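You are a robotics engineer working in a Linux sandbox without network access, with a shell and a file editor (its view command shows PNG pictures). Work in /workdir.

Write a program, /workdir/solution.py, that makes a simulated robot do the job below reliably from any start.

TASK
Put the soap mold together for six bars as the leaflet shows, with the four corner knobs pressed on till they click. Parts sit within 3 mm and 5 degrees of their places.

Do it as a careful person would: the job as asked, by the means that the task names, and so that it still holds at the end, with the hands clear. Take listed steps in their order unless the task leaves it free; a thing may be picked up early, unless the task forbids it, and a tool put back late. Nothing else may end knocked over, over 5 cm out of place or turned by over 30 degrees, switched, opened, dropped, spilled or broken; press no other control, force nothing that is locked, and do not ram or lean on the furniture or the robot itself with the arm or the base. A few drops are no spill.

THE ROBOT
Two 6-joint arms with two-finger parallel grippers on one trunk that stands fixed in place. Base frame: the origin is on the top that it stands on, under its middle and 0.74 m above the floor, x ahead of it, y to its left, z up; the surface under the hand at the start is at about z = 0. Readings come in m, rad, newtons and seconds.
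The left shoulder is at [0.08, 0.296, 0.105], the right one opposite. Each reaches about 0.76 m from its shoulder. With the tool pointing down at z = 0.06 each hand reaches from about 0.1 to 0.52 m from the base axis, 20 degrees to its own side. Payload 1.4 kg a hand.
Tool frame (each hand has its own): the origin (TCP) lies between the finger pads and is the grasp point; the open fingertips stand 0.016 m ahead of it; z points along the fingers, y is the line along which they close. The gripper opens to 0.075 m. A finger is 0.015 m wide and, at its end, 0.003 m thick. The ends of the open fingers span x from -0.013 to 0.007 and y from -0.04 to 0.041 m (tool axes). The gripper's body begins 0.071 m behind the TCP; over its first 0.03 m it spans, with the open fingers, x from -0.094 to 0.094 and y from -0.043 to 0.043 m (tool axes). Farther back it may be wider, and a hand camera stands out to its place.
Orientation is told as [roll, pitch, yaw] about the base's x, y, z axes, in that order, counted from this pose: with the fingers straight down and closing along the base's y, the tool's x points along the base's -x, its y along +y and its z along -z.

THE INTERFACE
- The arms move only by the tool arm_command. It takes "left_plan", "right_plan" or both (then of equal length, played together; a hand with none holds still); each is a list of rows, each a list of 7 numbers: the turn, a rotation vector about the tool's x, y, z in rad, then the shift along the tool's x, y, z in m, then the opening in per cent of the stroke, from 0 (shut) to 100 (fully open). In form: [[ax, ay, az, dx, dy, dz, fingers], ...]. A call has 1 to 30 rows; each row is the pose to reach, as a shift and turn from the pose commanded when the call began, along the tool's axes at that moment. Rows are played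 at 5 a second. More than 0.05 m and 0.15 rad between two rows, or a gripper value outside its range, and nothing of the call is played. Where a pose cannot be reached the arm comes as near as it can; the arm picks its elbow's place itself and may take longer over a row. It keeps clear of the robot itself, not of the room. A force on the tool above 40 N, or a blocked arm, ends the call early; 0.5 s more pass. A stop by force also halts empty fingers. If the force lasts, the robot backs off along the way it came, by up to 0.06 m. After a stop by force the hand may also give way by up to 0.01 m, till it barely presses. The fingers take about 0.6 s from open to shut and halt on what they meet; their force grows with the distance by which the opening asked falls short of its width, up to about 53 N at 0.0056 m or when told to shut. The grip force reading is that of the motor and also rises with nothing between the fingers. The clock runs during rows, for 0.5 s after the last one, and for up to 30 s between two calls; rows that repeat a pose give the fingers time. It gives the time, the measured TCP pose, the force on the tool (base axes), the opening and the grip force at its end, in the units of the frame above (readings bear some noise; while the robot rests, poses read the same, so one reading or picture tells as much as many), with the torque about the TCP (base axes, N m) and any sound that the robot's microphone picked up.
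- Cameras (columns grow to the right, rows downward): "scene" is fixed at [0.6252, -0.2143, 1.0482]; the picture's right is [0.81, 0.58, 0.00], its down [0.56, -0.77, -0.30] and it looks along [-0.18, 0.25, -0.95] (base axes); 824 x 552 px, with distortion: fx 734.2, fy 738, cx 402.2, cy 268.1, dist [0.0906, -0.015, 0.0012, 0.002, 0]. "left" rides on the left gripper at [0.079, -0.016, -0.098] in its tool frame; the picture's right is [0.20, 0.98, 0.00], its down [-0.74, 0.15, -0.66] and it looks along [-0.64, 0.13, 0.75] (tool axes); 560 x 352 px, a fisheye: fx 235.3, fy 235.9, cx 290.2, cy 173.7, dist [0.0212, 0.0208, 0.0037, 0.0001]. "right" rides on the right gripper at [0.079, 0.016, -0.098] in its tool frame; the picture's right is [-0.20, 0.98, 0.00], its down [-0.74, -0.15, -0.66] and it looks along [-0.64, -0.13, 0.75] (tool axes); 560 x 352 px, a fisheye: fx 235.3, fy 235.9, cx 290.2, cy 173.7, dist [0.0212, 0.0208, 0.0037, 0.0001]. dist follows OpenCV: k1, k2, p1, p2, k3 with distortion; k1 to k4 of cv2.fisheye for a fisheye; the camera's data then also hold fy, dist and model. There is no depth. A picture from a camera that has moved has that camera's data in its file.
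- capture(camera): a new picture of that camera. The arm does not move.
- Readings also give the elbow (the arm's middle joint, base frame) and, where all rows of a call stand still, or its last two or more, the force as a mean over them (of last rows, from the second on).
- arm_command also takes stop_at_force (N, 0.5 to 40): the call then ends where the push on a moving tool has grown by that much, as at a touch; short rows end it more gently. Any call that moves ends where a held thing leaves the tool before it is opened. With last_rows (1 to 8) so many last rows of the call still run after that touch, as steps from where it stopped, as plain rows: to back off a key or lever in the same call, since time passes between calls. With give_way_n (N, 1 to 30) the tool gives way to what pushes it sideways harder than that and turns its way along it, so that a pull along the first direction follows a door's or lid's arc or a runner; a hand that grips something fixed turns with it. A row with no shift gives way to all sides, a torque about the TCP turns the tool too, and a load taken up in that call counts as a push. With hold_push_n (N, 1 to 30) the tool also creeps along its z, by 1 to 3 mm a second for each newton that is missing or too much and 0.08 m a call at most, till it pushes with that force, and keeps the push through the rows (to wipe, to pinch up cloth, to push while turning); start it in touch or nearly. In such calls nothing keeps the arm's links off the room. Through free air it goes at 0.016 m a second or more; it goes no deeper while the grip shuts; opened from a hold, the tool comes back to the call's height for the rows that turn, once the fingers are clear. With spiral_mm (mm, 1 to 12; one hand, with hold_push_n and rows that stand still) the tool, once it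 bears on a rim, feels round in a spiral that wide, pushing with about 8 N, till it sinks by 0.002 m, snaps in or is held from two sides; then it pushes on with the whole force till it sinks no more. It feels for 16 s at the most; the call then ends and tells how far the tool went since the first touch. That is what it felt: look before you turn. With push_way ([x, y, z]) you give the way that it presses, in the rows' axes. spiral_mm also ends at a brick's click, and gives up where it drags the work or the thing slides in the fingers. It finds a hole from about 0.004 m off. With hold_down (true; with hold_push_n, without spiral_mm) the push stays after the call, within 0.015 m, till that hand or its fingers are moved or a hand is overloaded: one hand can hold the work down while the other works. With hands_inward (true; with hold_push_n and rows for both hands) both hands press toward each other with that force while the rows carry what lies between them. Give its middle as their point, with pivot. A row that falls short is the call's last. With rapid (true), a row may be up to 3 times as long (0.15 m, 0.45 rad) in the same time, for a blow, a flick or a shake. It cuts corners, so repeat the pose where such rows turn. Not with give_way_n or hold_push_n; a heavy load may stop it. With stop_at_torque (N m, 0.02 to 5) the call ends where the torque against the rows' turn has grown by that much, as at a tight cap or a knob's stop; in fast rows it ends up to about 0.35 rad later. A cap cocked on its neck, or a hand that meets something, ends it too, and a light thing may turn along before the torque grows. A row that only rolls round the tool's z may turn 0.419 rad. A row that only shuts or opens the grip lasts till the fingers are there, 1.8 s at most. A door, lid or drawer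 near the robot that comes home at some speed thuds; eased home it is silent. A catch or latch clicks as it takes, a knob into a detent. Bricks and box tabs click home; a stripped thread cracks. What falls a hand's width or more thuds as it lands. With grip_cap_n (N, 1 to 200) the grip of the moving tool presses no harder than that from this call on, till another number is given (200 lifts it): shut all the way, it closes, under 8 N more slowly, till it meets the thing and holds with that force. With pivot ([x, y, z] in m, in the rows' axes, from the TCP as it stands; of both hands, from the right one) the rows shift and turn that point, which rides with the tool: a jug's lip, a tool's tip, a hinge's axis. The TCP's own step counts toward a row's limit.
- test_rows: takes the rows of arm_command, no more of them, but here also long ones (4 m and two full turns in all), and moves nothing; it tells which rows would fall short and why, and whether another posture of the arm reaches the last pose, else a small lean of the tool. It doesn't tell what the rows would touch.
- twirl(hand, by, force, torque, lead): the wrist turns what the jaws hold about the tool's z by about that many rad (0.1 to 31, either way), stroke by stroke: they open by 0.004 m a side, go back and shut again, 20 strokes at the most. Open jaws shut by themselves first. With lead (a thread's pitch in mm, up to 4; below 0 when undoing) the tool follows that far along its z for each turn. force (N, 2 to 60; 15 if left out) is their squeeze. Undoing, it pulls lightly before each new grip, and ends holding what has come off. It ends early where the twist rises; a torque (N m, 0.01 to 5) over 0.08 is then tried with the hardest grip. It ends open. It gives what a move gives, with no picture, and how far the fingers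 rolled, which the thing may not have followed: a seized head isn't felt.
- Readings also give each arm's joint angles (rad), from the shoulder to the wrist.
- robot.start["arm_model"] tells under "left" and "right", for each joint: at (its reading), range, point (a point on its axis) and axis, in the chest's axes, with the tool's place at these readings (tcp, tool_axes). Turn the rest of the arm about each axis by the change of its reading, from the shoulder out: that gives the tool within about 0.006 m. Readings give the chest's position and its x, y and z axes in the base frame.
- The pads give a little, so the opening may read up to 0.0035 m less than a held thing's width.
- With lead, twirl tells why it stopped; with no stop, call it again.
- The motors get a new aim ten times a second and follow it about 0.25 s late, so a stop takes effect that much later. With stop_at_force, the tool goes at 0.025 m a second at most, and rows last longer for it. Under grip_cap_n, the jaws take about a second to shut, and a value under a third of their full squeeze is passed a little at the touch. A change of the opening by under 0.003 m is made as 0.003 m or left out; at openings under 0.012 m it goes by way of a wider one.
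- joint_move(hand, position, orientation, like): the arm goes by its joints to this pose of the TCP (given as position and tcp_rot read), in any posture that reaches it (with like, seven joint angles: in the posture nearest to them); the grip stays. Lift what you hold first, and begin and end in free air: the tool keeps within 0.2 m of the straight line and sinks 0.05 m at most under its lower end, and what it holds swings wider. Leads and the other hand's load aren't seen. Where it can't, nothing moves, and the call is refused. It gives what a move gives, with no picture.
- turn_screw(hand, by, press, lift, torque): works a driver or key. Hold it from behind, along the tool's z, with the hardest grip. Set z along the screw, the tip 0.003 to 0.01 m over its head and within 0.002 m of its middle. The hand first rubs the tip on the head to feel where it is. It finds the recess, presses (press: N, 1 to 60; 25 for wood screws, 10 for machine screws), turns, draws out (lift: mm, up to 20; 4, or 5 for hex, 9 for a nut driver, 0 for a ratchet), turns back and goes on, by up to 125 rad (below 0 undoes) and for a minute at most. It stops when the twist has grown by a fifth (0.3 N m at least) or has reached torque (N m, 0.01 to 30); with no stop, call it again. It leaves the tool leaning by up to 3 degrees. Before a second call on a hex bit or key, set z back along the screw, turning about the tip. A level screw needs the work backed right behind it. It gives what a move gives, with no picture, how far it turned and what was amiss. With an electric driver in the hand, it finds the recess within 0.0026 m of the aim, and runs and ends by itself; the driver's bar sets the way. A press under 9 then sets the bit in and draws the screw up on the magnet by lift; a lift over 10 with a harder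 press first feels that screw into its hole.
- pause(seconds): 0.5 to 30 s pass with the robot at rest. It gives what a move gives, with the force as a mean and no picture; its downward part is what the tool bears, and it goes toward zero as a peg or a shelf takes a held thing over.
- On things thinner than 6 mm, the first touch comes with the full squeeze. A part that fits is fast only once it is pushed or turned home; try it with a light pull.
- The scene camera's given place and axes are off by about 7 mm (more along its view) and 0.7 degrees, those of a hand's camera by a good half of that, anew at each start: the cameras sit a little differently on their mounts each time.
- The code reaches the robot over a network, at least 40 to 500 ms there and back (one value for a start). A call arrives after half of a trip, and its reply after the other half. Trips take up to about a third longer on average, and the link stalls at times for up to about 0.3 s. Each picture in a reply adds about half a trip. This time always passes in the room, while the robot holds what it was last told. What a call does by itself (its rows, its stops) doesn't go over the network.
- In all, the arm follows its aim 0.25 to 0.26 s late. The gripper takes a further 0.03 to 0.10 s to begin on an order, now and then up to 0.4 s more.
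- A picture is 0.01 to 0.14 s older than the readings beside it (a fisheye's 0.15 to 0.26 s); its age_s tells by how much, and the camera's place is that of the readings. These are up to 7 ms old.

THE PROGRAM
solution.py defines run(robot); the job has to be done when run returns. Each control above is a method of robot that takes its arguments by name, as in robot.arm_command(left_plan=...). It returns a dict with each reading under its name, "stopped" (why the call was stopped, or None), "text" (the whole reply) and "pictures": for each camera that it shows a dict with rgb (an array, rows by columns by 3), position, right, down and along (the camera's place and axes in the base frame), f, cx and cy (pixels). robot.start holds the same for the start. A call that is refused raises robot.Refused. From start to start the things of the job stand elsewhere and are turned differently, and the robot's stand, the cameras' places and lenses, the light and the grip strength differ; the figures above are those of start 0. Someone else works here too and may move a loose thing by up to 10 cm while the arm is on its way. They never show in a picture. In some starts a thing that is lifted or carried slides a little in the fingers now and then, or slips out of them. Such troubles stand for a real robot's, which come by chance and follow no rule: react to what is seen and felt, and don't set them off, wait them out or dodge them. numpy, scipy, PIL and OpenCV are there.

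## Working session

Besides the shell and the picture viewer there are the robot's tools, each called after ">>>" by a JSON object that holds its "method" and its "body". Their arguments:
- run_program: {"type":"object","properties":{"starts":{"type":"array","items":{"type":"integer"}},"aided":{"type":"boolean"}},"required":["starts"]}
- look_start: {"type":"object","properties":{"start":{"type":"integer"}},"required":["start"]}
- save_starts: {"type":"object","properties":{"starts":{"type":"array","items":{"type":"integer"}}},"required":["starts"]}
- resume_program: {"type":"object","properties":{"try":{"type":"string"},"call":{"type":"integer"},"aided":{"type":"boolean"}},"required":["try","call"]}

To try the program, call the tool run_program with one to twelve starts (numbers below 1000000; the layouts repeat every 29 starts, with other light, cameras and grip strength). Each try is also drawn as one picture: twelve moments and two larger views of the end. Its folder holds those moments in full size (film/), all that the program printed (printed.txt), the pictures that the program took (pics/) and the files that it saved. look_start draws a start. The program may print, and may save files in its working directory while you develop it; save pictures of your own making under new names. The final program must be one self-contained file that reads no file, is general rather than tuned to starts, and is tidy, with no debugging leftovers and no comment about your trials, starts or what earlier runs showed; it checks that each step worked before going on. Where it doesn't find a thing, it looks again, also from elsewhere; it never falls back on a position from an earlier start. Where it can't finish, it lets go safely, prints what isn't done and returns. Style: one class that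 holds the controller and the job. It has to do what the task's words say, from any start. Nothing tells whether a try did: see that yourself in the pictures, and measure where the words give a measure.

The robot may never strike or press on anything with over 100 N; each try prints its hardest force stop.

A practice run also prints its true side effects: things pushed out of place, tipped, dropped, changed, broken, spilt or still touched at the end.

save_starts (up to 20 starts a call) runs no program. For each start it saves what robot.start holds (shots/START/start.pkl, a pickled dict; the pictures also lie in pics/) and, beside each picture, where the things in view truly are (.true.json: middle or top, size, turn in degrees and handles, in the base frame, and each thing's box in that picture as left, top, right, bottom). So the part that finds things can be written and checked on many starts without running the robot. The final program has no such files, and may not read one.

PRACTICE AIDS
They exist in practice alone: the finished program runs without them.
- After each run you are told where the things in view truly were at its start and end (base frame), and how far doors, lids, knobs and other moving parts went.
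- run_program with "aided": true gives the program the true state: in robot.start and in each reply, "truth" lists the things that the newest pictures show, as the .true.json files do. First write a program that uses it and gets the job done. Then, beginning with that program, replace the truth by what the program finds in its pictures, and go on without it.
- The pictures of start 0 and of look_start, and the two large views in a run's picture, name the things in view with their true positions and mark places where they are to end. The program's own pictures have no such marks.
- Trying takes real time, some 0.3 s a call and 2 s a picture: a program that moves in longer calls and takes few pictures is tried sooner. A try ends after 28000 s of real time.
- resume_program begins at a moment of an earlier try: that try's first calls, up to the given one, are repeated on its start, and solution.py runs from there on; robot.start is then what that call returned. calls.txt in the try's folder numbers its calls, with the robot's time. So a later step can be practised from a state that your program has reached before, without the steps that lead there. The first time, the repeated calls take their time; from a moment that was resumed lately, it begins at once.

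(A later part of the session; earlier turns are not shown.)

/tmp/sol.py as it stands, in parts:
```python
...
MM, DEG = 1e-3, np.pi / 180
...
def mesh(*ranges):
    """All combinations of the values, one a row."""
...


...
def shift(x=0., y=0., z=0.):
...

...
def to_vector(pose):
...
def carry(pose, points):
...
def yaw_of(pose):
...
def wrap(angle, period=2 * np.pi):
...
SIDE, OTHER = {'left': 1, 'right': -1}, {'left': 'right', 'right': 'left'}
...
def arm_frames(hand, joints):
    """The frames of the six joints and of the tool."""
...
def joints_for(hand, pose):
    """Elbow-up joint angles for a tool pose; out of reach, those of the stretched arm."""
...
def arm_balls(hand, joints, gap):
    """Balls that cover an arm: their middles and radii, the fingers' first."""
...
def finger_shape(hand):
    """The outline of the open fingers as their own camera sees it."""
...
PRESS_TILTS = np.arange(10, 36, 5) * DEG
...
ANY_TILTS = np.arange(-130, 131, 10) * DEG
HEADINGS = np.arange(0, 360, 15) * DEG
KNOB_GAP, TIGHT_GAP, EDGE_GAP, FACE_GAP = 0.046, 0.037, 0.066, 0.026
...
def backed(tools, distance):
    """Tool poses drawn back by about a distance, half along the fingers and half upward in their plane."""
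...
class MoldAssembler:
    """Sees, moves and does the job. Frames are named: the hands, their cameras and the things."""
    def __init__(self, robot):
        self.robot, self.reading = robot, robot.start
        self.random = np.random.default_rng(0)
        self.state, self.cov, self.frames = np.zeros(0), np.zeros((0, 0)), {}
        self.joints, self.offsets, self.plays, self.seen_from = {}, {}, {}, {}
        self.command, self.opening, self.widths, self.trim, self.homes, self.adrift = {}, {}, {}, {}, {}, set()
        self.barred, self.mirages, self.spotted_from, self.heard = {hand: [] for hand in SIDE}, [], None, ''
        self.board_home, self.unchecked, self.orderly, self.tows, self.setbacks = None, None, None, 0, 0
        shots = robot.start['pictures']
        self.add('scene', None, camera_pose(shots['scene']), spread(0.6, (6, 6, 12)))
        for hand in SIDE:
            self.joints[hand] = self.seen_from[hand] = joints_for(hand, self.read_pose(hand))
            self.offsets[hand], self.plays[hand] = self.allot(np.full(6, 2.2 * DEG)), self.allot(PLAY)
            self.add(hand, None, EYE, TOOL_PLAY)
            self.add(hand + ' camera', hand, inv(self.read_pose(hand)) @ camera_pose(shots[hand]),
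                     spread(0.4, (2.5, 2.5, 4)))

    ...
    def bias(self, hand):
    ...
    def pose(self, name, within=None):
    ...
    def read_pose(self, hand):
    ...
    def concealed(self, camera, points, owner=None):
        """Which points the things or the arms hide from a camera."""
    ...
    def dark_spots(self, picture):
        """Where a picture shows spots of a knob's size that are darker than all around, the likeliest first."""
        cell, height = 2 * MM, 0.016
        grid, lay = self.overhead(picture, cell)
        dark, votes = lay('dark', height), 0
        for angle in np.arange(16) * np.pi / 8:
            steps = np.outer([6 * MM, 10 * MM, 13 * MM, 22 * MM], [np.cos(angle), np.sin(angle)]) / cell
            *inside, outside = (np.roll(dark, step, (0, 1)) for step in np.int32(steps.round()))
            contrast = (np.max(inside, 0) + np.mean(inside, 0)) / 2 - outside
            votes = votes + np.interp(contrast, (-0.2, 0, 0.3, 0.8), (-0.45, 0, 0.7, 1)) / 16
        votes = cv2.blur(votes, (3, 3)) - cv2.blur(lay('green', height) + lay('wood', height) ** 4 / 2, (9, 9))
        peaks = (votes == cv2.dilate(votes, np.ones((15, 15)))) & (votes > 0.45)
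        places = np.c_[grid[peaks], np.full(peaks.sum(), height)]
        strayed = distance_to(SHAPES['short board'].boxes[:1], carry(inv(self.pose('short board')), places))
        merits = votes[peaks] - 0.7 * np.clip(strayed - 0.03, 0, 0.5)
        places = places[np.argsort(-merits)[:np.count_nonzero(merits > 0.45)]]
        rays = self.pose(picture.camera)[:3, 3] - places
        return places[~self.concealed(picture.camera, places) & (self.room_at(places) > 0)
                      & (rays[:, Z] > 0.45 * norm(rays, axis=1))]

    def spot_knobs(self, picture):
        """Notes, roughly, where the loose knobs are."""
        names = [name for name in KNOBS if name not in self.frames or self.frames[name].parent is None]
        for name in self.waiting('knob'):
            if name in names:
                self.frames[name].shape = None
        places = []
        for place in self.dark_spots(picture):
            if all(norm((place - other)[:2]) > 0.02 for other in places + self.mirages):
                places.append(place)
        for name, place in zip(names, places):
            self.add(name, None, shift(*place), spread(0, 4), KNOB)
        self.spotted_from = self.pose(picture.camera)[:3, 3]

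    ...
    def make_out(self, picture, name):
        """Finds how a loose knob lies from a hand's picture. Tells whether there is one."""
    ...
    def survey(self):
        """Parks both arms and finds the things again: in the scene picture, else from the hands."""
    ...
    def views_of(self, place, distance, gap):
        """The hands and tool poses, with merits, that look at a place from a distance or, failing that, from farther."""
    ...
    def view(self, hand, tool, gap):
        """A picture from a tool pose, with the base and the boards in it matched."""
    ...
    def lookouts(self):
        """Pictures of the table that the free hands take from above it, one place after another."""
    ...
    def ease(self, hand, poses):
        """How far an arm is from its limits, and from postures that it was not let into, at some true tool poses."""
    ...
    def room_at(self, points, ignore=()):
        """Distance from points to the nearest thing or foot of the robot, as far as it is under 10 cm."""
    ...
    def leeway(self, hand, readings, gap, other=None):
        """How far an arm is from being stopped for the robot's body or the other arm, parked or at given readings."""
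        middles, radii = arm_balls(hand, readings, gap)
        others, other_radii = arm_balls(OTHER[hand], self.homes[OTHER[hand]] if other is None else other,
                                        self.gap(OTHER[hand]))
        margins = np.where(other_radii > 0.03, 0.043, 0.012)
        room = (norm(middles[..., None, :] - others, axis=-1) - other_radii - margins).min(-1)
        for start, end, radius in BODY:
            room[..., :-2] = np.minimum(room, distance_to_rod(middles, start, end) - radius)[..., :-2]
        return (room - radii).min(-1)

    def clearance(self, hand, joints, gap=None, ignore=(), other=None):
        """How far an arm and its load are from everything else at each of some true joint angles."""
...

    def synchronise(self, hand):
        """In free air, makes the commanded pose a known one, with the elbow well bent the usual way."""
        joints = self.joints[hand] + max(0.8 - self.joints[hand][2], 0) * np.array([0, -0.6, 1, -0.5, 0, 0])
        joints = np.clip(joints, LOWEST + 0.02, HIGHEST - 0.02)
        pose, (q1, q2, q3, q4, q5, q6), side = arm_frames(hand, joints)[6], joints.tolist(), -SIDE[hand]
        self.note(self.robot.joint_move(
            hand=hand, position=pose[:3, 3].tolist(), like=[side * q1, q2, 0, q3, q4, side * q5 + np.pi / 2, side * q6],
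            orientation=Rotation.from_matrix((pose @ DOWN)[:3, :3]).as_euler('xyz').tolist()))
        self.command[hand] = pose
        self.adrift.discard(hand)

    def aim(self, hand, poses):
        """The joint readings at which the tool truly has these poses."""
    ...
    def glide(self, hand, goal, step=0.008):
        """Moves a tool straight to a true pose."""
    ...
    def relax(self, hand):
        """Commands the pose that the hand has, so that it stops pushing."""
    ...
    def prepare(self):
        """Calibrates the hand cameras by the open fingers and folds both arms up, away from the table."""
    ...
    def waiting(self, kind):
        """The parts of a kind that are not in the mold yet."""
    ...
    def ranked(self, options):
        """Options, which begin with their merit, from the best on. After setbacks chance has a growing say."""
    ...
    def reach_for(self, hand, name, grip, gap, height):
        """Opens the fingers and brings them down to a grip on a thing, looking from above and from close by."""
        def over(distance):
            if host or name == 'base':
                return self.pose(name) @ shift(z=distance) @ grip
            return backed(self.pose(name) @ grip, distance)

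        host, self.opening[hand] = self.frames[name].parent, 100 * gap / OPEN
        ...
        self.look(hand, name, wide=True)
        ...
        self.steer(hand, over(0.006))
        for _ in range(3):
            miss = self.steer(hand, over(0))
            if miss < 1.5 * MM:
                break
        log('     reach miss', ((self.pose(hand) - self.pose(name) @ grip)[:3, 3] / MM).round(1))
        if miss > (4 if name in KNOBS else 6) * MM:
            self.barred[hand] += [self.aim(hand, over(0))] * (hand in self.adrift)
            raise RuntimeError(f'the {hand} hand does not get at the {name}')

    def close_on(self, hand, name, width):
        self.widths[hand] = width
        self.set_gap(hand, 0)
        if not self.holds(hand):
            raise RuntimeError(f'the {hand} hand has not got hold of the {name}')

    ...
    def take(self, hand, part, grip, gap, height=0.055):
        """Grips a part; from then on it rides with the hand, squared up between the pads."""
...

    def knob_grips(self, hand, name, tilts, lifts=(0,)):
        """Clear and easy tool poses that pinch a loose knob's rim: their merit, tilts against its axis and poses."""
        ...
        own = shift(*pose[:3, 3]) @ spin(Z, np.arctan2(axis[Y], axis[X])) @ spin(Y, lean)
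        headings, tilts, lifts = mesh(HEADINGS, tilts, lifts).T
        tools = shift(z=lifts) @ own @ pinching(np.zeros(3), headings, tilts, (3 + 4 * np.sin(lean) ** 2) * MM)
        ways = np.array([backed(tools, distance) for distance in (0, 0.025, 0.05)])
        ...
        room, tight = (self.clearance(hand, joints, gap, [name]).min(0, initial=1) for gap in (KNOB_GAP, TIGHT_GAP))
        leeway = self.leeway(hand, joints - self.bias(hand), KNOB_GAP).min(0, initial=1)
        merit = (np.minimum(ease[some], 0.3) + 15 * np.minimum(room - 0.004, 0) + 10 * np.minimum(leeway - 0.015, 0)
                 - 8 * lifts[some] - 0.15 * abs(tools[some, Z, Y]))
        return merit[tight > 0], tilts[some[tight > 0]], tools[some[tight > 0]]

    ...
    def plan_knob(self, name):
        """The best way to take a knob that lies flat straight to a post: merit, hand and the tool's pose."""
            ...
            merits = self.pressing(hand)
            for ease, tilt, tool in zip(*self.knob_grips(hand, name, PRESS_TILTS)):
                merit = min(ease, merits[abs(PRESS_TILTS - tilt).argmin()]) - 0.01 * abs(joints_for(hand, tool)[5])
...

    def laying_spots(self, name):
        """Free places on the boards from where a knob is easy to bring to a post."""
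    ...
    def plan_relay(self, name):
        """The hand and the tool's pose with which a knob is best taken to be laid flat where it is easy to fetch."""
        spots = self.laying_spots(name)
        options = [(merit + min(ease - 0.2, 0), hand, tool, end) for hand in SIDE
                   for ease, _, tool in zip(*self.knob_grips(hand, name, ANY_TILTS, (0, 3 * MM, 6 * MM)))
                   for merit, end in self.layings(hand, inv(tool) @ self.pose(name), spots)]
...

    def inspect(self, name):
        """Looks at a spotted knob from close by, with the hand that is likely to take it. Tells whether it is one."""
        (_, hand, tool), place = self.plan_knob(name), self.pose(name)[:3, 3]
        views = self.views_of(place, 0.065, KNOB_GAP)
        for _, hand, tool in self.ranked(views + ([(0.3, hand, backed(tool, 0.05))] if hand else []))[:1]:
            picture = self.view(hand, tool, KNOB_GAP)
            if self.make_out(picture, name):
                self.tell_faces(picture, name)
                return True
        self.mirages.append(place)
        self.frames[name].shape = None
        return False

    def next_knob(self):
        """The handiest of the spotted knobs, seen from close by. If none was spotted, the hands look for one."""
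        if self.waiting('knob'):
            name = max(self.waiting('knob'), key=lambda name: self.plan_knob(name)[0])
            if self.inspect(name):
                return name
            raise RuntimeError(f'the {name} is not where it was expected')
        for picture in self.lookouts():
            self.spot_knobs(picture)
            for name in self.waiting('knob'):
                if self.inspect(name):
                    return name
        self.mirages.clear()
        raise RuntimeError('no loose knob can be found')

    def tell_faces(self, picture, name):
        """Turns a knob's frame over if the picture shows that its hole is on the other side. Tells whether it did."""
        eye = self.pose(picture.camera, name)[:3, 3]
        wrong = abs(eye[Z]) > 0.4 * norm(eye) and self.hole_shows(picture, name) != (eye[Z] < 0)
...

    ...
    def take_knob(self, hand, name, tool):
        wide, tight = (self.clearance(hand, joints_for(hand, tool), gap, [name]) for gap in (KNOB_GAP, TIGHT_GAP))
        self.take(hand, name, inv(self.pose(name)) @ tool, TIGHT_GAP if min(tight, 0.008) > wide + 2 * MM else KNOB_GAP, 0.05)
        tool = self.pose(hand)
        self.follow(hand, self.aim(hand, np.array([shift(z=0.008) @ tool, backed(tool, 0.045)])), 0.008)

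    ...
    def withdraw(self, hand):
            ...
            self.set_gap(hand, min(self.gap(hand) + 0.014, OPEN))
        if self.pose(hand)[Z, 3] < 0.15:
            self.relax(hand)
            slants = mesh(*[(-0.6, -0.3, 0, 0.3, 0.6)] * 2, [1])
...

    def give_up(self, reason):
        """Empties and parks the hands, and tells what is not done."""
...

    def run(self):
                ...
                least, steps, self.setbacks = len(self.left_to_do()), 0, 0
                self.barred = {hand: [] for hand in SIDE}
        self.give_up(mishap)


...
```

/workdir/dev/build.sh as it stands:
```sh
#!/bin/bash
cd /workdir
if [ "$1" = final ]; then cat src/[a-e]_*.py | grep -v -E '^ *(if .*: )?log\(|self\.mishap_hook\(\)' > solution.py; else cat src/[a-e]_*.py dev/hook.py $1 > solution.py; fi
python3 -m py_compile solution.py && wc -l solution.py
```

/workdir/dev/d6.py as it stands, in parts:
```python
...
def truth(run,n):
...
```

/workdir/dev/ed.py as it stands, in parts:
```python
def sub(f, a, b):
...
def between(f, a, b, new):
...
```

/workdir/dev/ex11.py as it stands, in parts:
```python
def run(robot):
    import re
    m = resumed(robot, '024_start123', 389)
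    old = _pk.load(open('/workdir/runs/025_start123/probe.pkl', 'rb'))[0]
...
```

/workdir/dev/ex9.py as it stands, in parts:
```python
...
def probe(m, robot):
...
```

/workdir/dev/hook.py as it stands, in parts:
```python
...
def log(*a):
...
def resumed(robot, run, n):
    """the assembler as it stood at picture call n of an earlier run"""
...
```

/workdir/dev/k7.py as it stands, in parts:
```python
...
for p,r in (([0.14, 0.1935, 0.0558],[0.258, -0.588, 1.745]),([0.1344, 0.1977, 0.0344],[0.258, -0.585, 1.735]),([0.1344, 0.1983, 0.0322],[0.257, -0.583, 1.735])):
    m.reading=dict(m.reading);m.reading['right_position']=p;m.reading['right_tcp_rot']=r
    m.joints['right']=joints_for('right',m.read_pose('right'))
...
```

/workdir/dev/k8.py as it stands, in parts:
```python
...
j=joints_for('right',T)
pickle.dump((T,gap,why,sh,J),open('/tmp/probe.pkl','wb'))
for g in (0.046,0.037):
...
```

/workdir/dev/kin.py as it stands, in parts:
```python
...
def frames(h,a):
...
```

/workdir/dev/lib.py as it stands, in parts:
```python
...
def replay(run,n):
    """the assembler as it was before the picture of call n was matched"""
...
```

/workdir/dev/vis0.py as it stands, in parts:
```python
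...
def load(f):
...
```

```bash
cd /workdir/dev; export OMP_NUM_THREADS=1 OPENBLAS_NUM_THREADS=1; cat > k9.py <<'EOF'
from lib import *
from scipy.optimize import minimize
m,pic,names=replay('024_start123',389); m.widths={}
T,gap,why,sh,J=pickle.load(open('/tmp/probe.pkl','rb'))
k=why!='row1';T,why,sh=T[k],why[k],sh[k]
j=joints_for('right',T);lee=m.leeway('right',j,0.046)
mid,rad=arm_balls('right',j,0.046);om,orad=arm_balls('left',J['left'],m.gap('left'))
D=norm(mid[:,:,None]-om,axis=-1)-rad[:,None]-orad
bad=why!='ok'
for i in np.flatnonzero((why=='other')&(lee>0.003)): 
    a,b=np.unravel_index(D[i].argmin(),D[i].shape)
    print(T[i,:3,3],(lee[i]*1e3).round(),sh[i],a,b,(D[i].min()*1e3).round(), 'j',j[i].round(1))
EOF
python3 k9.py
```

```text
[0.212 0.25  0.174] 22.0 0.058 25 6 34.0 j [ 1.3  0.8  0.7  1.1 -0.3 -1.4]
[0.249 0.226 0.128] 22.0 0.032 25 0 33.0 j [ 1.2  0.9  0.5  1.1 -0.2 -0.4]
[0.257 0.198 0.196] 5.0 0.003 18 0 17.0 j [ 1.2  0.6  0.9  0.9 -0.1 -0.7]
[0.19  0.224 0.026] 4.0 0.005 26 22 90.0 j [ 1.4  0.8  1.1  0.9 -0.1 -1.4]
[0.203 0.245 0.156] 29.0 0.062 25 6 40.0 j [ 1.3  0.7  0.8  1.  -0.3 -1.1]
[0.213 0.253 0.181] 23.0 0.048 25 4 34.0 j [ 1.2  0.8  0.7  1.2 -0.5 -1.8]
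[0.215 0.221 0.128] 20.0 0.027 26 22 40.0 j [1.5 0.9 0.7 1.1 0.7 0. ]
[0.192 0.253 0.017] 6.0 0.008 26 2 97.0 j [ 1.3  0.9  1.1  0.8 -0.3 -1.7]
[0.255 0.274 0.081] 32.0 0.076 26 2 44.0 j [ 1.3  1.   0.7  0.9 -0.  -0.6]
[0.25  0.16  0.172] 35.0 0.021 25 8 46.0 j [ 1.3  0.7  0.7  1.4  0.  -1.1]
[0.172 0.215 0.152] 33.0 0.047 25 6 44.0 j [ 1.3  0.7  0.8  1.1 -0.1  0.6]
[0.187 0.261 0.183] 13.0 0.071 18 22 24.0 j [ 1.4  0.7  0.8  0.9 -0.2 -1.2]
[0.248 0.195 0.177] 23.0 0.04 18 0 35.0 j [1.3 0.6 1.  0.9 0.4 0.1]
[0.182 0.268 0.007] 9.0 0.008 18 31 117.0 j [ 1.3  0.7  1.5  0.3 -0.4 -1.7]
[0.231 0.222 0.169] 19.0 0.032 25 2 30.0 j [ 1.2  0.8  0.6  1.2 -0.4 -0.9]
[0.236 0.129 0.015] 7.0 0.034 26 31 63.0 j [ 1.5  1.1  0.8  1.3  0.8 -0.5]
[0.211 0.178 0.099] 20.0 0.041 26 6 31.0 j [1.2 0.9 0.6 1.4 0.  0.5]
[0.247 0.228 0.158] 16.0 0.018 25 0 27.0 j [ 1.2  0.8  0.6  1.1 -0.1  0.3]
[0.245 0.176 0.03 ] 8.0 0.011 26 31 79.0 j [ 1.5  1.   1.   1.   0.6 -1.2]
[0.216 0.122 0.026] 3.0 0.019 26 31 64.0 j [ 1.5  1.   1.   1.4  0.6 -1.4]
[0.169 0.244 0.182] 31.0 0.042 24 22 54.0 j [ 1.4  0.7  0.8  1.1 -0.2 -1.8]
[0.213 0.124 0.001] 9.0 0.025 26 31 65.0 j [ 1.5  1.2  0.7  1.4  0.6 -0.2]
[0.121 0.193 0.139] 22.0 0.042 26 8 33.0 j [ 1.2  0.9  0.6  1.3 -0.7 -0.2]
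[0.183 0.249 0.026] 10.0 0.005 18 31 104.0 j [ 1.3  0.7  1.4  0.5 -0.3 -1.7]
[0.14  0.247 0.164] 22.0 0.057 25 6 44.0 j [ 1.3  0.7  0.9  0.9 -0.6 -0.6]
[0.276 0.19  0.14 ] 27.0 0.04 26 8 39.0 j [ 1.3  0.8  0.8  1.1  0.2 -1.1]
[0.111 0.22  0.149] 13.0 0.065 25 22 50.0 j [ 1.4  0.7  0.8  1.1 -0.4 -0.4]
[0.233 0.173 0.035] 4.0 0.003 26 31 87.0 j [ 1.5  0.9  1.2  1.   0.6 -1.6]
[0.241 0.13  0.032] 13.0 0.023 26 31 67.0 j [ 1.5  1.1  0.8  1.3  0.8 -0.5]
[0.232 0.163 0.215] 17.0 0.019 18 4 29.0 j [ 1.3  0.6  0.7  1.3  0.1 -0.8]
[0.269 0.226 0.124] 29.0 0.053 25 0 41.0 j [ 1.2  0.8  0.8  0.9  0.  -0.4]
[0.276 0.18  0.165] 34.0 0.047 26 8 45.0 j [ 1.3  0.7  0.8  1.2  0.3 -1.2]
[0.216 0.221 0.116] 23.0 0.049 26 8 34.0 j [ 1.3  0.9  0.7  1.2 -0.1 -1.4]
[0.124 0.197 0.008] 7.0 0.005 26 2 93.0 j [ 1.3  0.9  1.   1.1 -0.6 -1.3]
[0.262 0.181 0.01 ] 4.0 0.022 26 31 97.0 j [ 1.5  0.9  1.2  0.7  0.8 -1.4]
[0.165 0.245 0.177] 10.0 0.018 19 22 21.0 j [1.5 0.8 0.7 1.  0.5 0.6]
[0.159 0.184 0.132] 29.0 0.051 26 8 41.0 j [ 1.3  0.8  0.7  1.3 -0.2 -0.3]
[0.266 0.215 0.138] 29.0 0.049 25 0 41.0 j [ 1.2  0.7  0.9  0.9  0.1 -0.2]
[0.195 0.186 0.164] 32.0 0.057 25 8 44.0 j [1.3 0.7 0.7 1.2 0.2 0.2]
[0.215 0.16  0.05 ] 3.0 0.008 25 31 70.0 j [ 1.5  0.9  1.   1.2  0.6 -0.8]
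[0.136 0.239 0.164] 18.0 0.074 25 8 41.0 j [ 1.3  0.8  0.7  1.  -0.2  0.5]
[0.23  0.157 0.031] 7.0 0.015 26 31 64.0 j [ 1.5  1.1  0.8  1.3  0.7 -0.4]
```

```bash
cd /workdir/dev; export OMP_NUM_THREADS=1 OPENBLAS_NUM_THREADS=1; cat > k9.py <<'EOF'
from lib import *
from scipy.optimize import minimize
m,pic,names=replay('024_start123',389); m.widths={}
T,gap,why,sh,J=pickle.load(open('/tmp/probe.pkl','rb'))
k=why!='row1';T,why,sh=T[k],why[k],sh[k]
j=joints_for('right',T);lee=m.leeway('right',j,0.046)
mid,rad=arm_balls('right',j,0.046);om,orad=arm_balls('left',J['left'],m.gap('left'))
om=np.r_[om,carry(arm_frames('left',J['left'])[1],np.array([[0,0,0],[0,0,.065]]))];orad=np.r_[orad,.042,.042]
D=norm(mid[:,:,None]-om,axis=-1)-rad[:,None]-orad
G={'fing':range(18),'body':range(18,22),'cam':range(22,24),'mot':[24],'wrist':[25,26],'fore':range(27,31),'upper':[31,32],'sh':[33,34]}
ok=why=='ok'
for a in list(G)[:6]:
    print(a.ljust(6),end='')
    for b in G:
        d=D[:,G[a]][:,:,G[b]].min((1,2))
        print(f'{b}:{np.sort(d[ok])[2]*1e3:4.0f}/{d[why=="other"].min()*1e3:4.0f} ',end='')
    print()
EOF
python3 k9.py
```

```text
fing  fing: 116/  65 body: 141/ 102 cam:  67/  75 mot: 172/ 141 wrist: 184/ 167 fore: 112/ 151 upper:  41/  61 sh:   6/  -5 
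body  fing:  66/   2 body:  92/  46 cam:  39/  21 mot: 121/  89 wrist: 136/ 119 fore:  79/ 116 upper:  32/  38 sh:   0/  -5 
cam   fing:  83/  74 body: 109/ 133 cam: 100/ 124 mot: 150/ 176 wrist: 179/ 204 fore: 176/ 166 upper: 107/  89 sh:  58/  54 
mot   fing:  76/  24 body:  98/  60 cam:  55/  26 mot: 126/ 102 wrist: 136/ 129 fore: 105/ 129 upper:  55/  56 sh:   8/  15 
wrist fing:  41/  27 body:  59/  57 cam:  41/  30 mot:  94/  90 wrist: 108/ 103 fore:  99/  93 upper:  56/  46 sh:  16/  22 
fore  fing:  97/  95 body: 119/ 119 cam: 103/ 100 mot: 151/ 151 wrist: 163/ 167 fore: 158/ 148 upper: 124/ 108 sh: 116/  95 
```

```bash
cd /workdir/dev; cat ed.py; python3 - <<'EOF'
from ed import *
sub(B,"self.barred, self.mirages, self.spotted_from, self.heard","self.barred, self.tried, self.spotted_from, self.heard")
sub(B,"""        places = places[np.argsort(-merits)[:np.count_nonzero(merits > 0.45)]]
        rays = self.pose(picture.camera)[:3, 3] - places
        return places[~self.concealed(picture.camera, places) & (self.room_at(places) > 0)
                      & (rays[:, Z] > 0.45 * norm(rays, axis=1))]
""","""        rays, tries = self.pose(picture.camera)[:3, 3] - places, self.tries_at(places)
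        likely = ((merits > 0.45) & (tries <= self.setbacks) & (rays[:, Z] > 0.45 * norm(rays, axis=1))
                  & (self.room_at(places) > 0) & ~self.concealed(picture.camera, places))
        return places[likely][np.argsort((0.1 * tries - merits)[likely])]

    def tries_at(self, places):
        \"\"\"How often the hands have gone for a knob at some places in vain.\"\"\"
        return (norm(places[..., None, :2] - np.reshape(self.tried, (-1, 2)), axis=-1) < 0.02).sum(-1)
""")
sub(B,"for other in places + self.mirages)","for other in places)")
between(D,"    def inspect(self, name):","    def tell_faces(",'''    def inspect(self, name):
        """Looks at a spotted knob from close by, with the hand that is likely to take it. Tells whether it is one."""
        (_, hand, tool), place = self.plan_knob(name), self.pose(name)[:3, 3]
        views = self.views_of(place, 0.065, KNOB_GAP)
        self.tried.append(place[:2])
        for _, hand, tool in self.ranked(views + ([(0.3, hand, backed(tool, 0.05))] if hand else []))[:1]:
            picture = self.view(hand, tool, KNOB_GAP)
            if self.make_out(picture, name):
                self.tell_faces(picture, name)
                return True
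        self.frames[name].shape = None
        return False

    def sightings(self):
        """The knobs that were spotted; then those that a new survey shows, then those that the hands' cameras show."""
        yield self.waiting('knob')
        self.survey()
        yield self.waiting('knob')
        for picture in self.lookouts():
            self.spot_knobs(picture)
            yield self.waiting('knob')

    def next_knob(self):
        """The handiest loose knob, seen from close by."""
        for names in self.sightings():
            for name in sorted(names, key=lambda name: self.tries_at(self.pose(name)[:3, 3]) - self.plan_knob(name)[0]):
                if self.inspect(name):
                    return name
        raise RuntimeError('no loose knob can be found')

''')
sub(D,"""        self.take(hand, name, inv(self.pose(name)) @ tool, TIGHT_GAP if min(tight, 0.008) > wide + 2 * MM else KNOB_GAP, 0.05)
""","""        gap = TIGHT_GAP if min(tight, 0.008) > wide + 2 * MM else KNOB_GAP
        self.take(hand, name, inv(self.pose(name)) @ tool, gap, 0.05)
        self.tried.pop()
""")
sub(D,"""        wide, tight = (self.clearance(hand, joints_for(hand, tool), gap, [name]) for gap in (KNOB_GAP, TIGHT_GAP))
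""","""        wide, tight = (min(self.clearance(hand, joints_for(hand, tool), gap, [name]), self.lead_way(hand, tool, gap))
                       for gap in (KNOB_GAP, TIGHT_GAP))
""")
sub(D,"""        headings, tilts, lifts = mesh(HEADINGS, tilts, lifts).T
""","""        headings, tilts, lifts = mesh(headings, tilts, lifts).T
""")
sub(D,"def knob_grips(self, hand, name, tilts, lifts=(0,)):","def knob_grips(self, hand, name, headings, tilts, lifts=(0,)):")
sub(D,"self.knob_grips(hand, name, PRESS_TILTS)","self.knob_grips(hand, name, HEADINGS, PRESS_TILTS)")
sub(D,"self.knob_grips(hand, name, ANY_TILTS, (0, 3 * MM, 6 * MM))","self.knob_grips(hand, name, headings, ANY_TILTS, (0, 3 * MM, 6 * MM))")
sub(D,"""        spots = self.laying_spots(name)
        options = [(merit + min(ease""","""        spots, headings = self.laying_spots(name), np.r_[HEADINGS, HEADINGS + 7.5 * DEG]
        options = [(merit + min(ease""")
sub(D,"""        leeway = self.leeway(hand, joints - self.bias(hand), KNOB_GAP).min(0, initial=1)
        merit = (np.minimum(ease[some], 0.3) + 15 * np.minimum(room - 0.004, 0) + 10 * np.minimum(leeway - 0.015, 0)
""","""        leeway = self.lead_way(hand, tools[some], TIGHT_GAP)
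        merit = (np.minimum(ease[some], 0.3) + 15 * np.minimum(room - 0.004, 0) + 25 * np.minimum(leeway - 0.012, 0)
""")
sub(D,"""    def knob_grips(""",'''    def lead_way(self, hand, tools, gap):
        """The leeway of the commands that bring a tool down to some poses, as they have to lead it."""
        return self.leeway(hand, self.aim(hand, shift(z=-0.01) @ tools), gap)

    def knob_grips(''')
between(D,"        if self.pose(hand)[Z, 3] < 0.15:\n            self.relax","    def give_up(",'''        for _ in range(3):
            if self.pose(hand)[Z, 3] > 0.13:
                return
            self.relax(hand)
            slants = mesh(*[(-0.6, -0.3, 0, 0.3, 0.6)] * 2, [1])
            ways = shift(*np.multiply.outer(slants.T, (0.015, 0.03, 0.05))) @ self.pose(hand)
            rooms = np.minimum(self.clearance(hand, joints_for(hand, ways)), 0.1 * self.ease(hand, ways)).clip(-1, 0.01)
            merits = 10 * (rooms.sum(1) - 0.01 * norm(slants[:, :2], axis=1))
            for _, end in self.ranked(list(zip(merits, ways[:, -1]))):
                if self.permitted(hand, end):
                    self.glide(hand, end)
                    break

''')
sub(D,"""                self.barred = {hand: [] for hand in SIDE}
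""","""                self.barred, self.tried = {hand: [] for hand in SIDE}, []
""")
sub(C,"""    def synchronise(self""",'''    def permitted(self, hand, goal):
        """Whether the robot would let a tool go straight to a true pose."""
        move = to_vector(inv(self.command[hand]) @ arm_frames(hand, self.aim(hand, goal))[6])
        return 'fall short' not in self.robot.test_rows(**{hand + '_plan': [[*move.tolist(), 0]]})['text']

    def synchronise(self''')
sub(C,"""        margins = np.where(other_radii > 0.03, 0.043, 0.012)
""","""        margins = np.where(np.maximum.outer(radii, other_radii) > 0.03, 0.043, 0.012)
""")
EOF
export OMP_NUM_THREADS=1 OPENBLAS_NUM_THREADS=1
cat > k9.py <<'EOF'
from lib import *
m,pic,names=replay('024_start123',391); m.widths={}; m.tried=[]
T,gap,why,sh,J=pickle.load(open('/tmp/probe.pkl','rb'))
k=why!='row1';T,why,sh=T[k],why[k],sh[k];bad=why!='ok'
j=joints_for('right',T);l=m.leeway('right',j,0.046)
print('miss>3:%d miss>0:%d false<0:%d false<-5:%d'%((bad&(l>0.003)).sum(),(bad&(l>0)).sum(),(~bad&(l<0)).sum(),(~bad&(l<-0.005)).sum()))
m.reading=dict(m.reading);m.reading['right_position']=[0.1399, 0.2119, 0.1293];m.reading['right_tcp_rot']=[0.276, -0.555, 1.735]
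print('stuck pose leeway',m.leeway('right',joints_for('right',m.read_pose('right')),0.046))
for s in (0,1,2,3):
    m.setbacks=s
    t=time.time();hand,tool=m.plan_relay('knob 0');print(hand,tool[:3,3],tool[:3,2],[m.lead_way(hand,tool,g).round(4) for g in (KNOB_GAP,TIGHT_GAP)],m.clearance(hand,joints_for(hand,tool),TIGHT_GAP,['knob 0']).round(4),m.ease(hand,tool).round(2),round(time.time()-t,1))
EOF
python3 k9.py
```

```text
def sub(f, a, b):
    s=open(f).read(); assert s.count(a)==1,(f,a,s.count(a)); open(f,'w').write(s.replace(a,b))
def between(f, a, b, new):
    s=open(f).read(); i=s.index(a); j=s.index(b,i); open(f,'w').write(s[:i]+new+s[j:])
A,B,C,D=['/workdir/src/'+x for x in ('a_head.py','b_see.py','c_move.py','d_job.py')]
miss>3:28 miss>0:55 false<0:131 false<-5:52
stuck pose leeway -0.01543692708523519
right [0.134 0.214 0.026] [-0.437  0.461 -0.772] [np.float64(0.0044), np.float64(0.0068)] 0.0048 0.41 0.6
right [0.134 0.214 0.026] [-0.437  0.461 -0.772] [np.float64(0.0044), np.float64(0.0068)] 0.0048 0.41 0.6
right [0.134 0.214 0.026] [-0.437  0.461 -0.772] [np.float64(0.0044), np.float64(0.0068)] 0.0048 0.41 0.6
right [0.134 0.214 0.026] [-0.437  0.461 -0.772] [np.float64(0.0044), np.float64(0.0068)] 0.0048 0.41 0.6
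```

```bash
cd /workdir; cat > dev/ex12.py <<'EOF'
RES = ('024_start123', 387)
def run(robot):
    m = resumed(robot, *RES)
    m.tried = []
    for h in SIDE: m.frames[h + ' fingers'].shape = finger_shape(h)
    m.prepare = lambda: None
    try: m.run()
    except Exception: log(_tb.format_exc())
EOF
dev/build.sh dev/ex12.py
```

```text
2279 solution.py
```

>>> {"method": "resume_program", "body": {"try": "024_start123", "call": 387}}

```text
start 123: the program ran to its end; ended at 794 s after 1 calls; force stops 0; side effects: none; picture: runs/027_start123/film.png
truly, at the start (base frame, m): soap mold base middle [0.503, 0.014, 0.042], turned -4.0 degrees; long mold wall middle [0.78, 0.034, 0.035], turned 1.0 degrees; short mold wall middle [0.144, 0.133, 0.035], turned 89.0 degrees; cross divider middle [0.248, 0.131, 0.045], turned 89.0 degrees; long mold wall middle [0.779, 0.104, 0.035], turned 1.0 degrees; short mold wall middle [0.196, 0.132, 0.035], turned 89.0 degrees; cross divider middle [0.3, 0.129, 0.045], turned 89.0 degrees; long divider middle [0.779, 0.174, 0.035], turned 1.0 degrees; corner knob middle [0.105, 0.07, 0.019], turned 153.0 degrees; corner knob middle [0.217, 0.028, 0.019], turned -48.0 degrees; corner knob middle [0.121, 0.22, 0.014], turned 178.0 degrees; corner knob middle [0.35, 0.002, 0.009], turned 22.0 degrees; soap mold leaflet middle [0.487, 0.348, 0.133], turned 1.0 degrees; parts board middle [0.215, 0.086, 0.012], turned -1.0 degrees; parts board middle [0.78, 0.099, 0.012], turned 1.0 degrees
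truly, at the end (base frame, m): soap mold base middle [0.462, -0.181, 0.042], turned -62.0 degrees; long mold wall middle [0.511, -0.153, 0.047], turned -62.0 degrees; short mold wall middle [0.419, -0.101, 0.047], turned 28.0 degrees; cross divider middle [0.448, -0.155, 0.057], turned 28.0 degrees; long mold wall middle [0.412, -0.206, 0.047], turned -62.0 degrees; short mold wall middle [0.504, -0.261, 0.047], turned 28.0 degrees; cross divider middle [0.476, -0.205, 0.057], turned 28.0 degrees; long divider middle [0.462, -0.18, 0.047], turned -62.0 degrees; corner knob middle [0.469, -0.075, 0.081], turned 102.0 degrees; corner knob middle [0.455, -0.286, 0.081], turned -120.0 degrees; corner knob middle [0.121, 0.22, 0.014], turned 178.0 degrees; corner knob middle [0.37, -0.127, 0.081], turned 17.0 degrees; soap mold leaflet middle [0.487, 0.348, 0.133], turned 1.0 degrees; parts board middle [0.215, 0.086, 0.012], turned -1.0 degrees
```

```bash
cd /workdir; cut -c1-200 runs/027_start123/log.txt | grep -v "scene:"
```

```text
> survey #387 t=793 []
Traceback (most recent call last):
  File "solution.py", line 2278, in run
    try: m.run()
         ~~~~~^^
  File "solution.py", line 2141, in run
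    self.survey()
    ~~~~~~~~~~~^^
  File "solution.py", line 2240, in g
    r = f(self, *a, **k)
  File "solution.py", line 1100, in survey
    for name in [name for name in SHAPES if not self.refind(picture, name)]:
                                                ~~~~~~~~~~~^^^^^^^^^^^^^^^
  File "solution.py", line 1114, in refind
    fit = self.match(picture, self.family(name))
  File "solution.py", line 2212, in match
    self.dump(f'{picture.n:03d}')
    ~~~~~~~~~^^^^^^^^^^^^^^^^^^^^
  File "solution.py", line 2208, in dump
    _pk.dump(d, open(f'state_{tag}.pkl', 'wb'))
    ~~~~~~~~^^^^^^^^^^^^^^^^^^^^^^^^^^^^^^^^^^^
AttributeError: Can't get local object 'run.<locals>.<lambda>'
```

```bash
cd /workdir; sed -i 's/    m.prepare = lambda: None/    MoldAssembler.prepare = lambda self: None/' dev/ex12.py; dev/build.sh dev/ex12.py
```

```text
2279 solution.py
```

>>> {"method": "resume_program", "body": {"try": "024_start123", "call": 387}}

```text
start 123: the program ran to its end; ended at 903 s after 52 calls; force stops 0; side effects: none; picture: runs/028_start123/film.png
truly, at the start (base frame, m): soap mold base middle [0.503, 0.014, 0.042], turned -4.0 degrees; long mold wall middle [0.78, 0.034, 0.035], turned 1.0 degrees; short mold wall middle [0.144, 0.133, 0.035], turned 89.0 degrees; cross divider middle [0.248, 0.131, 0.045], turned 89.0 degrees; long mold wall middle [0.779, 0.104, 0.035], turned 1.0 degrees; short mold wall middle [0.196, 0.132, 0.035], turned 89.0 degrees; cross divider middle [0.3, 0.129, 0.045], turned 89.0 degrees; long divider middle [0.779, 0.174, 0.035], turned 1.0 degrees; corner knob middle [0.105, 0.07, 0.019], turned 153.0 degrees; corner knob middle [0.217, 0.028, 0.019], turned -48.0 degrees; corner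 knob middle [0.121, 0.22, 0.014], turned 178.0 degrees; corner knob middle [0.35, 0.002, 0.009], turned 22.0 degrees; soap mold leaflet middle [0.487, 0.348, 0.133], turned 1.0 degrees; parts board middle [0.215, 0.086, 0.012], turned -1.0 degrees; parts board middle [0.78, 0.099, 0.012], turned 1.0 degrees
truly, at the end (base frame, m): soap mold base middle [0.462, -0.181, 0.042], turned -62.0 degrees; long mold wall middle [0.511, -0.153, 0.047], turned -62.0 degrees; short mold wall middle [0.419, -0.101, 0.047], turned 28.0 degrees; cross divider middle [0.448, -0.155, 0.057], turned 28.0 degrees; long mold wall middle [0.412, -0.206, 0.047], turned -62.0 degrees; short mold wall middle [0.504, -0.261, 0.047], turned 28.0 degrees; cross divider middle [0.476, -0.205, 0.057], turned 28.0 degrees; long divider middle [0.462, -0.18, 0.047], turned -62.0 degrees; corner knob middle [0.469, -0.075, 0.081], turned 102.0 degrees; corner knob middle [0.455, -0.286, 0.081], turned -120.0 degrees; corner knob middle [0.554, -0.234, 0.081], turned -1.0 degrees; corner knob middle [0.37, -0.127, 0.081], turned 17.0 degrees; soap mold leaflet middle [0.487, 0.348, 0.133], turned 1.0 degrees; parts board middle [0.215, 0.086, 0.012], turned -1.0 degrees
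The mold is put together.
```

```bash
cd /workdir; cut -c1-200 runs/028_start123/log.txt | grep -v "scene:"
```

```text
> survey #387 t=793 []
   at base [ 0.477 -0.175] 119 | long board [0.789 0.101] -0 | short board [0.225 0.089] -0 knobs 1
> fit_knob #388 t=793 []
> inspect #388 t=793 ['knob 0']
  #391 t=805 right camera: short_board=0.74/214
     rests 0/8:3 88/15:8 88/15:-4 88/15:0 88/15:3 88/15:7 88/15:6 32/15:17
  #391 t=805 right camera: knob_0=0.70/116
   knob plan knob 0 0 None [0.13  0.218 0.016] [-0.097  0.546  0.832]
  #393 t=808 right camera: knob_0=0.67/87 short_board=0.68/296
> reach_for #393 t=808 ['right', 'knob 0', 0.046, 0.05]
  #395 t=810 right camera: knob_0=0.68/87 short_board=0.68/304
  #397 t=813 right camera: knob_0=0.75/116
     reach miss [ 0.3 -1.   0.1]
> lay_down #401 t=820 ['right', 'knob 0']
> survey #407 t=838 []
   at base [ 0.478 -0.175] 119 | long board [0.79  0.101] -0 | short board [0.225 0.089] -0 knobs 1
> fit_knob #409 t=843 []
> inspect #409 t=843 ['knob 0']
  #411 t=852 right camera: base=0.67/199 long_wall_0=0.78/29 long_divider_2=0.80/24 short_wall_0=0.88/50 long_board=0.73/112 short_board=0.76/431
     rests 0/18:34 88/25:7 88/25:14 88/25:16 88/25:4 88/25:6 88/25:5
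  #411 t=852 right camera: knob_0=0.90/124
     face 1.0 76.82089 [-0.48 -0.6   0.64]
   knob plan knob 0 0.17 right [0.293 0.027 0.019] [0.    0.001 1.   ]
> reach_for #411 t=852 ['right', 'knob 0', 0.046, 0.05]
  #413 t=855 right camera: knob_0=0.91/130 base=0.64/223 long_wall_0=0.79/31 short_wall_0=0.89/48 long_board=0.79/67 short_board=0.74/446
  #415 t=858 right camera: knob_0=0.90/139
     reach miss [-0.1  0.3 -0. ]
> put_on #419 t=866 ['right', 'knob 0']
  #422 t=874 right camera: base=0.71/106 long_wall_0=0.83/155 long_divider_2=0.92/25 short_wall_1=0.85/64 cross_divider_3=0.79/51
  #425 t=877 right camera: base=0.74/112 long_wall_0=0.84/161 long_divider_2=0.96/51 short_wall_1=0.88/82 cross_divider_2=0.92/34 cross_divider_3=0.81/71
   aligned [ 0.2  0.1 -0.1 -0.7 -0.2  9.8]
   down 0 [ 0.  -0.4  0.1  1.1 -0.8  2.1]
   #433 arm_command None ['heard: snap']
   pressed 20 True [-0.5  1.1 -0.  -3.3  0.1 -4.9] [0.7, 0.2, 17.9]
  #437 t=896 right camera: knob_0=0.94/138 base=0.69/62 long_wall_0=0.85/120 short_wall_1=0.86/37 cross_divider_3=0.87/25
   end knob 0 [ 0.2  0.1 -0.   0.5 -0.1 -0.4]
> survey #437 t=896 []
   at base [ 0.478 -0.175] 119 | long board [0.79  0.101] -0 | short board [0.225 0.089] -0 knobs 0
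```

```bash
cd /workdir; for s in 122 123 117 126; do echo $s; grep -E "^> (fit_knob|push_board)" runs/024_start$s/log.txt | head -8 | tr '\n' ' '; echo; done
```

```text
122
> push_board #303 t=647 ['left'] > fit_knob #313 t=679 [] > fit_knob #341 t=734 [] > fit_knob #360 t=782 [] > fit_knob #391 t=846 [] > fit_knob #415 t=910 [] > fit_knob #444 t=969 [] > fit_knob #455 t=1001 [] 
123
> push_board #288 t=592 ['left'] > fit_knob #298 t=621 [] > fit_knob #328 t=677 [] > fit_knob #358 t=736 [] > fit_knob #387 t=793 [] 
117
> push_board #311 t=705 ['left'] > fit_knob #321 t=737 [] > fit_knob #350 t=799 [] > fit_knob #380 t=863 [] > fit_knob #408 t=922 [] > fit_knob #432 t=986 [] 
126
> push_board #287 t=539 ['left'] > fit_knob #296 t=566 [] > fit_knob #325 t=617 [] > fit_knob #334 t=639 [] > fit_knob #353 t=679 [] > fit_knob #381 t=728 [] > fit_knob #410 t=785 [] > fit_knob #432 t=832 [] 
```

```bash
cd /workdir; cat > dev/ex12.py <<'EOF'
RES = ('024_start122', 313)
BLIND = True
_ds = MoldAssembler.dark_spots
def _dark(self, picture):
    r = _ds(self, picture)
    log('   spots', picture.camera, r[:6, :2].round(3).tolist())
    if BLIND and picture.camera == 'scene':
        true = np.array([(0.105, 0.07)])
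        return r[:0]
    return r
MoldAssembler.dark_spots = _dark
def run(robot):
    m = resumed(robot, *RES)
    m.tried = []
    for h in SIDE: m.frames[h + ' fingers'].shape = finger_shape(h)
    MoldAssembler.prepare = lambda self: None
    try: m.run()
    except Exception: log(_tb.format_exc())
EOF
dev/build.sh dev/ex12.py
```

```text
2289 solution.py
```

>>> {"method": "resume_program", "body": {"try": "024_start122", "call": 313}}

```text
start 122: the program ran to its end; ended at 1097 s after 191 calls; force stops 0; side effects: none; picture: runs/029_start122/film.png
truly, at the start (base frame, m): soap mold base middle [0.517, 0.041, 0.042], turned 123.0 degrees; long mold wall middle [0.781, 0.024, 0.035], turned -5.0 degrees; short mold wall middle [0.154, 0.134, 0.035], turned 93.0 degrees; cross divider middle [0.258, 0.141, 0.045], turned 93.0 degrees; long mold wall middle [0.787, 0.094, 0.035], turned -5.0 degrees; short mold wall middle [0.206, 0.138, 0.035], turned 93.0 degrees; cross divider middle [0.31, 0.144, 0.045], turned 93.0 degrees; long divider middle [0.793, 0.164, 0.035], turned -5.0 degrees; corner knob middle [0.195, 0.046, 0.019], turned -15.0 degrees; corner knob middle [0.109, 0.034, 0.015], turned 91.0 degrees; corner knob middle [0.265, 0.031, 0.019], turned 3.0 degrees; corner knob middle [0.359, 0.214, 0.014], turned -83.0 degrees; soap mold leaflet middle [0.456, 0.348, 0.133], turned -1.0 degrees; parts board middle [0.229, 0.094, 0.012], turned 3.0 degrees
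truly, at the end (base frame, m): soap mold base middle [0.451, -0.185, 0.042], turned 119.0 degrees; long mold wall middle [0.5, -0.158, 0.047], turned -61.0 degrees; short mold wall middle [0.406, -0.106, 0.047], turned 29.0 degrees; cross divider middle [0.437, -0.16, 0.057], turned 29.0 degrees; long mold wall middle [0.401, -0.212, 0.047], turned -61.0 degrees; short mold wall middle [0.494, -0.264, 0.047], turned 29.0 degrees; cross divider middle [0.465, -0.211, 0.057], turned 29.0 degrees; long divider middle [0.451, -0.185, 0.047], turned -61.0 degrees; corner knob middle [0.445, -0.291, 0.081], turned -89.0 degrees; corner knob middle [0.456, -0.079, 0.081], turned -112.0 degrees; corner knob middle [0.358, -0.133, 0.081], turned -23.0 degrees; corner knob middle [0.543, -0.237, 0.081], turned -175.0 degrees; soap mold leaflet middle [0.456, 0.348, 0.133], turned -1.0 degrees; parts board middle [0.229, 0.093, 0.012], turned 3.0 degrees
The mold is put together.
```

```bash
cd /workdir; cut -c1-200 runs/029_start122/log.txt | grep -E "^>|spots|!!|plan|end|Error" | grep -v -E "reach_for|survey"
```

```text
   spots scene [[0.19, 0.048], [0.342, 0.206], [0.102, 0.032], [-0.038, -0.084], [0.26, 0.036], [0.228, 0.274]]
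> fit_knob #314 t=679 []
   spots scene [[0.19, 0.048], [0.342, 0.206], [0.102, 0.032], [0.1, 0.016], [-0.04, -0.084], [0.26, 0.036]]
   spots left camera [[0.19, 0.044], [0.35, 0.218], [0.26, 0.03], [0.102, 0.034], [0.234, 0.28], [0.058, -0.19]]
> inspect #317 t=686 ['knob 2']
   knob plan knob 2 0.25 right [0.26  0.033 0.019] [-0.001 -0.     1.   ]
> put_on #328 t=711 ['right', 'knob 2']
   end knob 2 [ 0.1 -0.  -0.  -0.4  0.2  0.7]
   spots scene [[0.19, 0.048], [0.342, 0.206], [0.102, 0.032], [-0.044, -0.09], [0.228, 0.274], [-0.096, 0.022]]
> fit_knob #346 t=744 []
   spots scene [[0.19, 0.048], [0.342, 0.206], [0.102, 0.032], [-0.044, -0.09], [0.228, 0.274], [-0.096, 0.022]]
   spots left camera [[0.19, 0.044], [0.35, 0.218], [0.102, 0.034], [0.234, 0.28], [0.06, -0.192], [0.222, 0.334]]
> inspect #349 t=750 ['knob 0']
   knob plan knob 0 0.25 right [0.189 0.047 0.019] [-0.     0.001  1.   ]
> put_on #360 t=773 ['right', 'knob 0']
   end knob 0 [-0.1  0.3 -0.  -0.1 -0.1  0.4]
   spots scene [[0.342, 0.206], [0.102, 0.032], [-0.038, -0.084], [0.228, 0.276], [-0.096, 0.022], [0.342, 0.788]]
> fit_knob #381 t=816 []
   spots scene [[0.342, 0.208], [0.102, 0.032], [-0.038, -0.084], [0.228, 0.276], [-0.096, 0.022], [0.342, 0.788]]
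   spots left camera [[0.35, 0.218], [0.104, 0.034], [0.232, 0.278], [0.222, 0.334], [0.06, -0.19]]
> inspect #384 t=822 ['knob 3']
   knob plan knob 3 0 None [0.104 0.034 0.015] [-0.51  -0.003  0.86 ]
> lay_down #397 t=856 ['right', 'knob 3']
   spots scene [[0.342, 0.208], [-0.036, -0.082], [0.228, 0.276], [-0.096, 0.022], [0.346, 0.786], [0.58, -0.38]]
> fit_knob #406 t=888 []
   spots scene [[0.342, 0.208], [-0.036, -0.082], [0.228, 0.276], [-0.096, 0.022], [0.346, 0.786], [0.58, -0.38]]
   spots left camera [[0.35, 0.22], [0.258, 0.004], [0.232, 0.28], [0.062, -0.192], [0.222, 0.338]]
> inspect #409 t=894 ['knob 3']
   knob plan knob 3 0.22 right [0.256 0.008 0.019] [0.    0.001 1.   ]
> put_on #420 t=917 ['right', 'knob 3']
   end knob 3 [ 0.3  0.  -0.  -0.3  0.3 -0. ]
   spots scene [[0.342, 0.208], [-0.038, -0.084], [0.228, 0.274], [-0.096, 0.022], [0.346, 0.786], [0.58, -0.38]]
> fit_knob #442 t=960 []
   spots scene [[0.342, 0.208], [-0.038, -0.084], [0.228, 0.274], [-0.096, 0.022], [0.344, 0.786], [0.58, -0.38]]
   spots left camera [[0.35, 0.22], [0.232, 0.28], [0.06, -0.192], [0.22, 0.348]]
> inspect #445 t=966 ['knob 1']
   knob plan knob 1 0 None [0.35  0.219 0.015] [0.98  0.182 0.074]
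> lay_down #463 t=1011 ['left', 'knob 1']
   spots scene [[-0.036, -0.082], [-0.096, 0.022], [0.228, 0.278], [0.342, 0.786], [0.58, -0.38], [0.484, 0.036]]
> fit_knob #470 t=1028 []
   spots scene [[-0.036, -0.082], [-0.096, 0.022], [0.228, 0.278], [0.342, 0.786], [0.58, -0.38], [0.484, 0.036]]
   spots left camera [[0.274, 0.01], [0.232, 0.28], [0.062, -0.194], [0.22, 0.336]]
> inspect #473 t=1034 ['knob 1']
   knob plan knob 1 0.2 right [0.272 0.014 0.019] [-0.     0.002  1.   ]
> put_on #484 t=1058 ['right', 'knob 1']
   end knob 1 [-0.1 -0.3 -0.  -0.1  0.2  0.1]
   spots scene [[-0.04, -0.084], [0.228, 0.278], [-0.096, 0.022], [0.34, 0.786], [0.58, -0.38], [0.94, 0.064]]
```

```bash
cd /workdir; head -c 900 runs/023_start0/truth.txt; echo; cat > dev/ex13.py <<'EOF'
def run(robot):
    m = MoldAssembler(robot)
    try:
        m.prepare(); m.survey()
    except Exception:
        log(_tb.format_exc()); print(_tb.format_exc().split('\n')[-2]); return
    T = m.robot.truth['things'] if isinstance(m.robot.truth, dict) else m.robot.truth
    out = []
    for name, word, per in (('base', 'mold base', 180), ('long board', 'board', 360), ('short board', 'board', 360), ('leaflet', 'leaflet', 360)):
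        p = m.pose(name); c = [t for t in T if word in t['name']]
        if not c: out.append(f'{name} ?'); continue
        t = min(c, key=lambda t: norm(np.array(t['centre'][:2]) - p[:2, 3]))
        out.append(f"{name[:5]} {norm(np.array(t['centre'][:2]) - p[:2, 3]) / MM:.0f}/{wrap(yaw_of(p) / DEG - t['yaw'], per):.0f}")
    K = np.array([t['centre'][:2] for t in T if 'knob' in t['name']]).reshape(-1, 2)
    ks = [round(norm(K - m.pose(n)[:2, 3], axis=1).min() / MM) if len(K) else -1 for n in m.waiting('knob')]
    print(' '.join(out), 'knobs', len(K), ks, 'cam', m.pose('scene')[:3, 3].round(2), 'calls', m.robot.n)
EOF
dev/build.sh dev/ex13.py
```

```text
3 left soap mold base [0.538, -0.007, 0.042] -95.0 0 | long mold wall [0.779, 0.03, 0.035] 2.0 0 | short mold wall [0.157, 0.139, 0.035] 86.0 0 | cross divider [0.26, 0.131, 0.045] 86.0 0 | long mold wall [0.776, 0.1, 0.035] 2.0 0 | short mold wall [0.208, 0.135, 0.035] 86.0 0 | cross divider [0.312, 0.127, 0.045] 86.0 0 | long divider [0.773, 0.17, 0.035] 2.0 0 | corner knob [0.145, -0.006, 0.019] 118.0 0 | corner knob [0.2, 0.025, 0.019] -4.0 0 | corner knob [0.117, 0.109, 0.019] 144.0 0 | corner knob [0.352, 0.142, 0.015] 154.0 36 | soap mold leaflet [0.491, 0.348, 0.133] 0.0 0 | parts board [0.225, 0.089, 0.012] -4.0 0
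6 right soap mold base [0.538, -0.007, 0.042] -95.0 0 | long mold wall [0.779, 0.03, 0.035] 2.0 0 | short mold wall [0.157, 0.139, 0.035] 86.0 0 | cross divider [0.26, 0.131, 0.045] 86.0 0 | long mold wall [0.776, 0.1, 0.035] 2.0 0 | short mold wall [0.208, 0.135, 0.03
2287 solution.py
```

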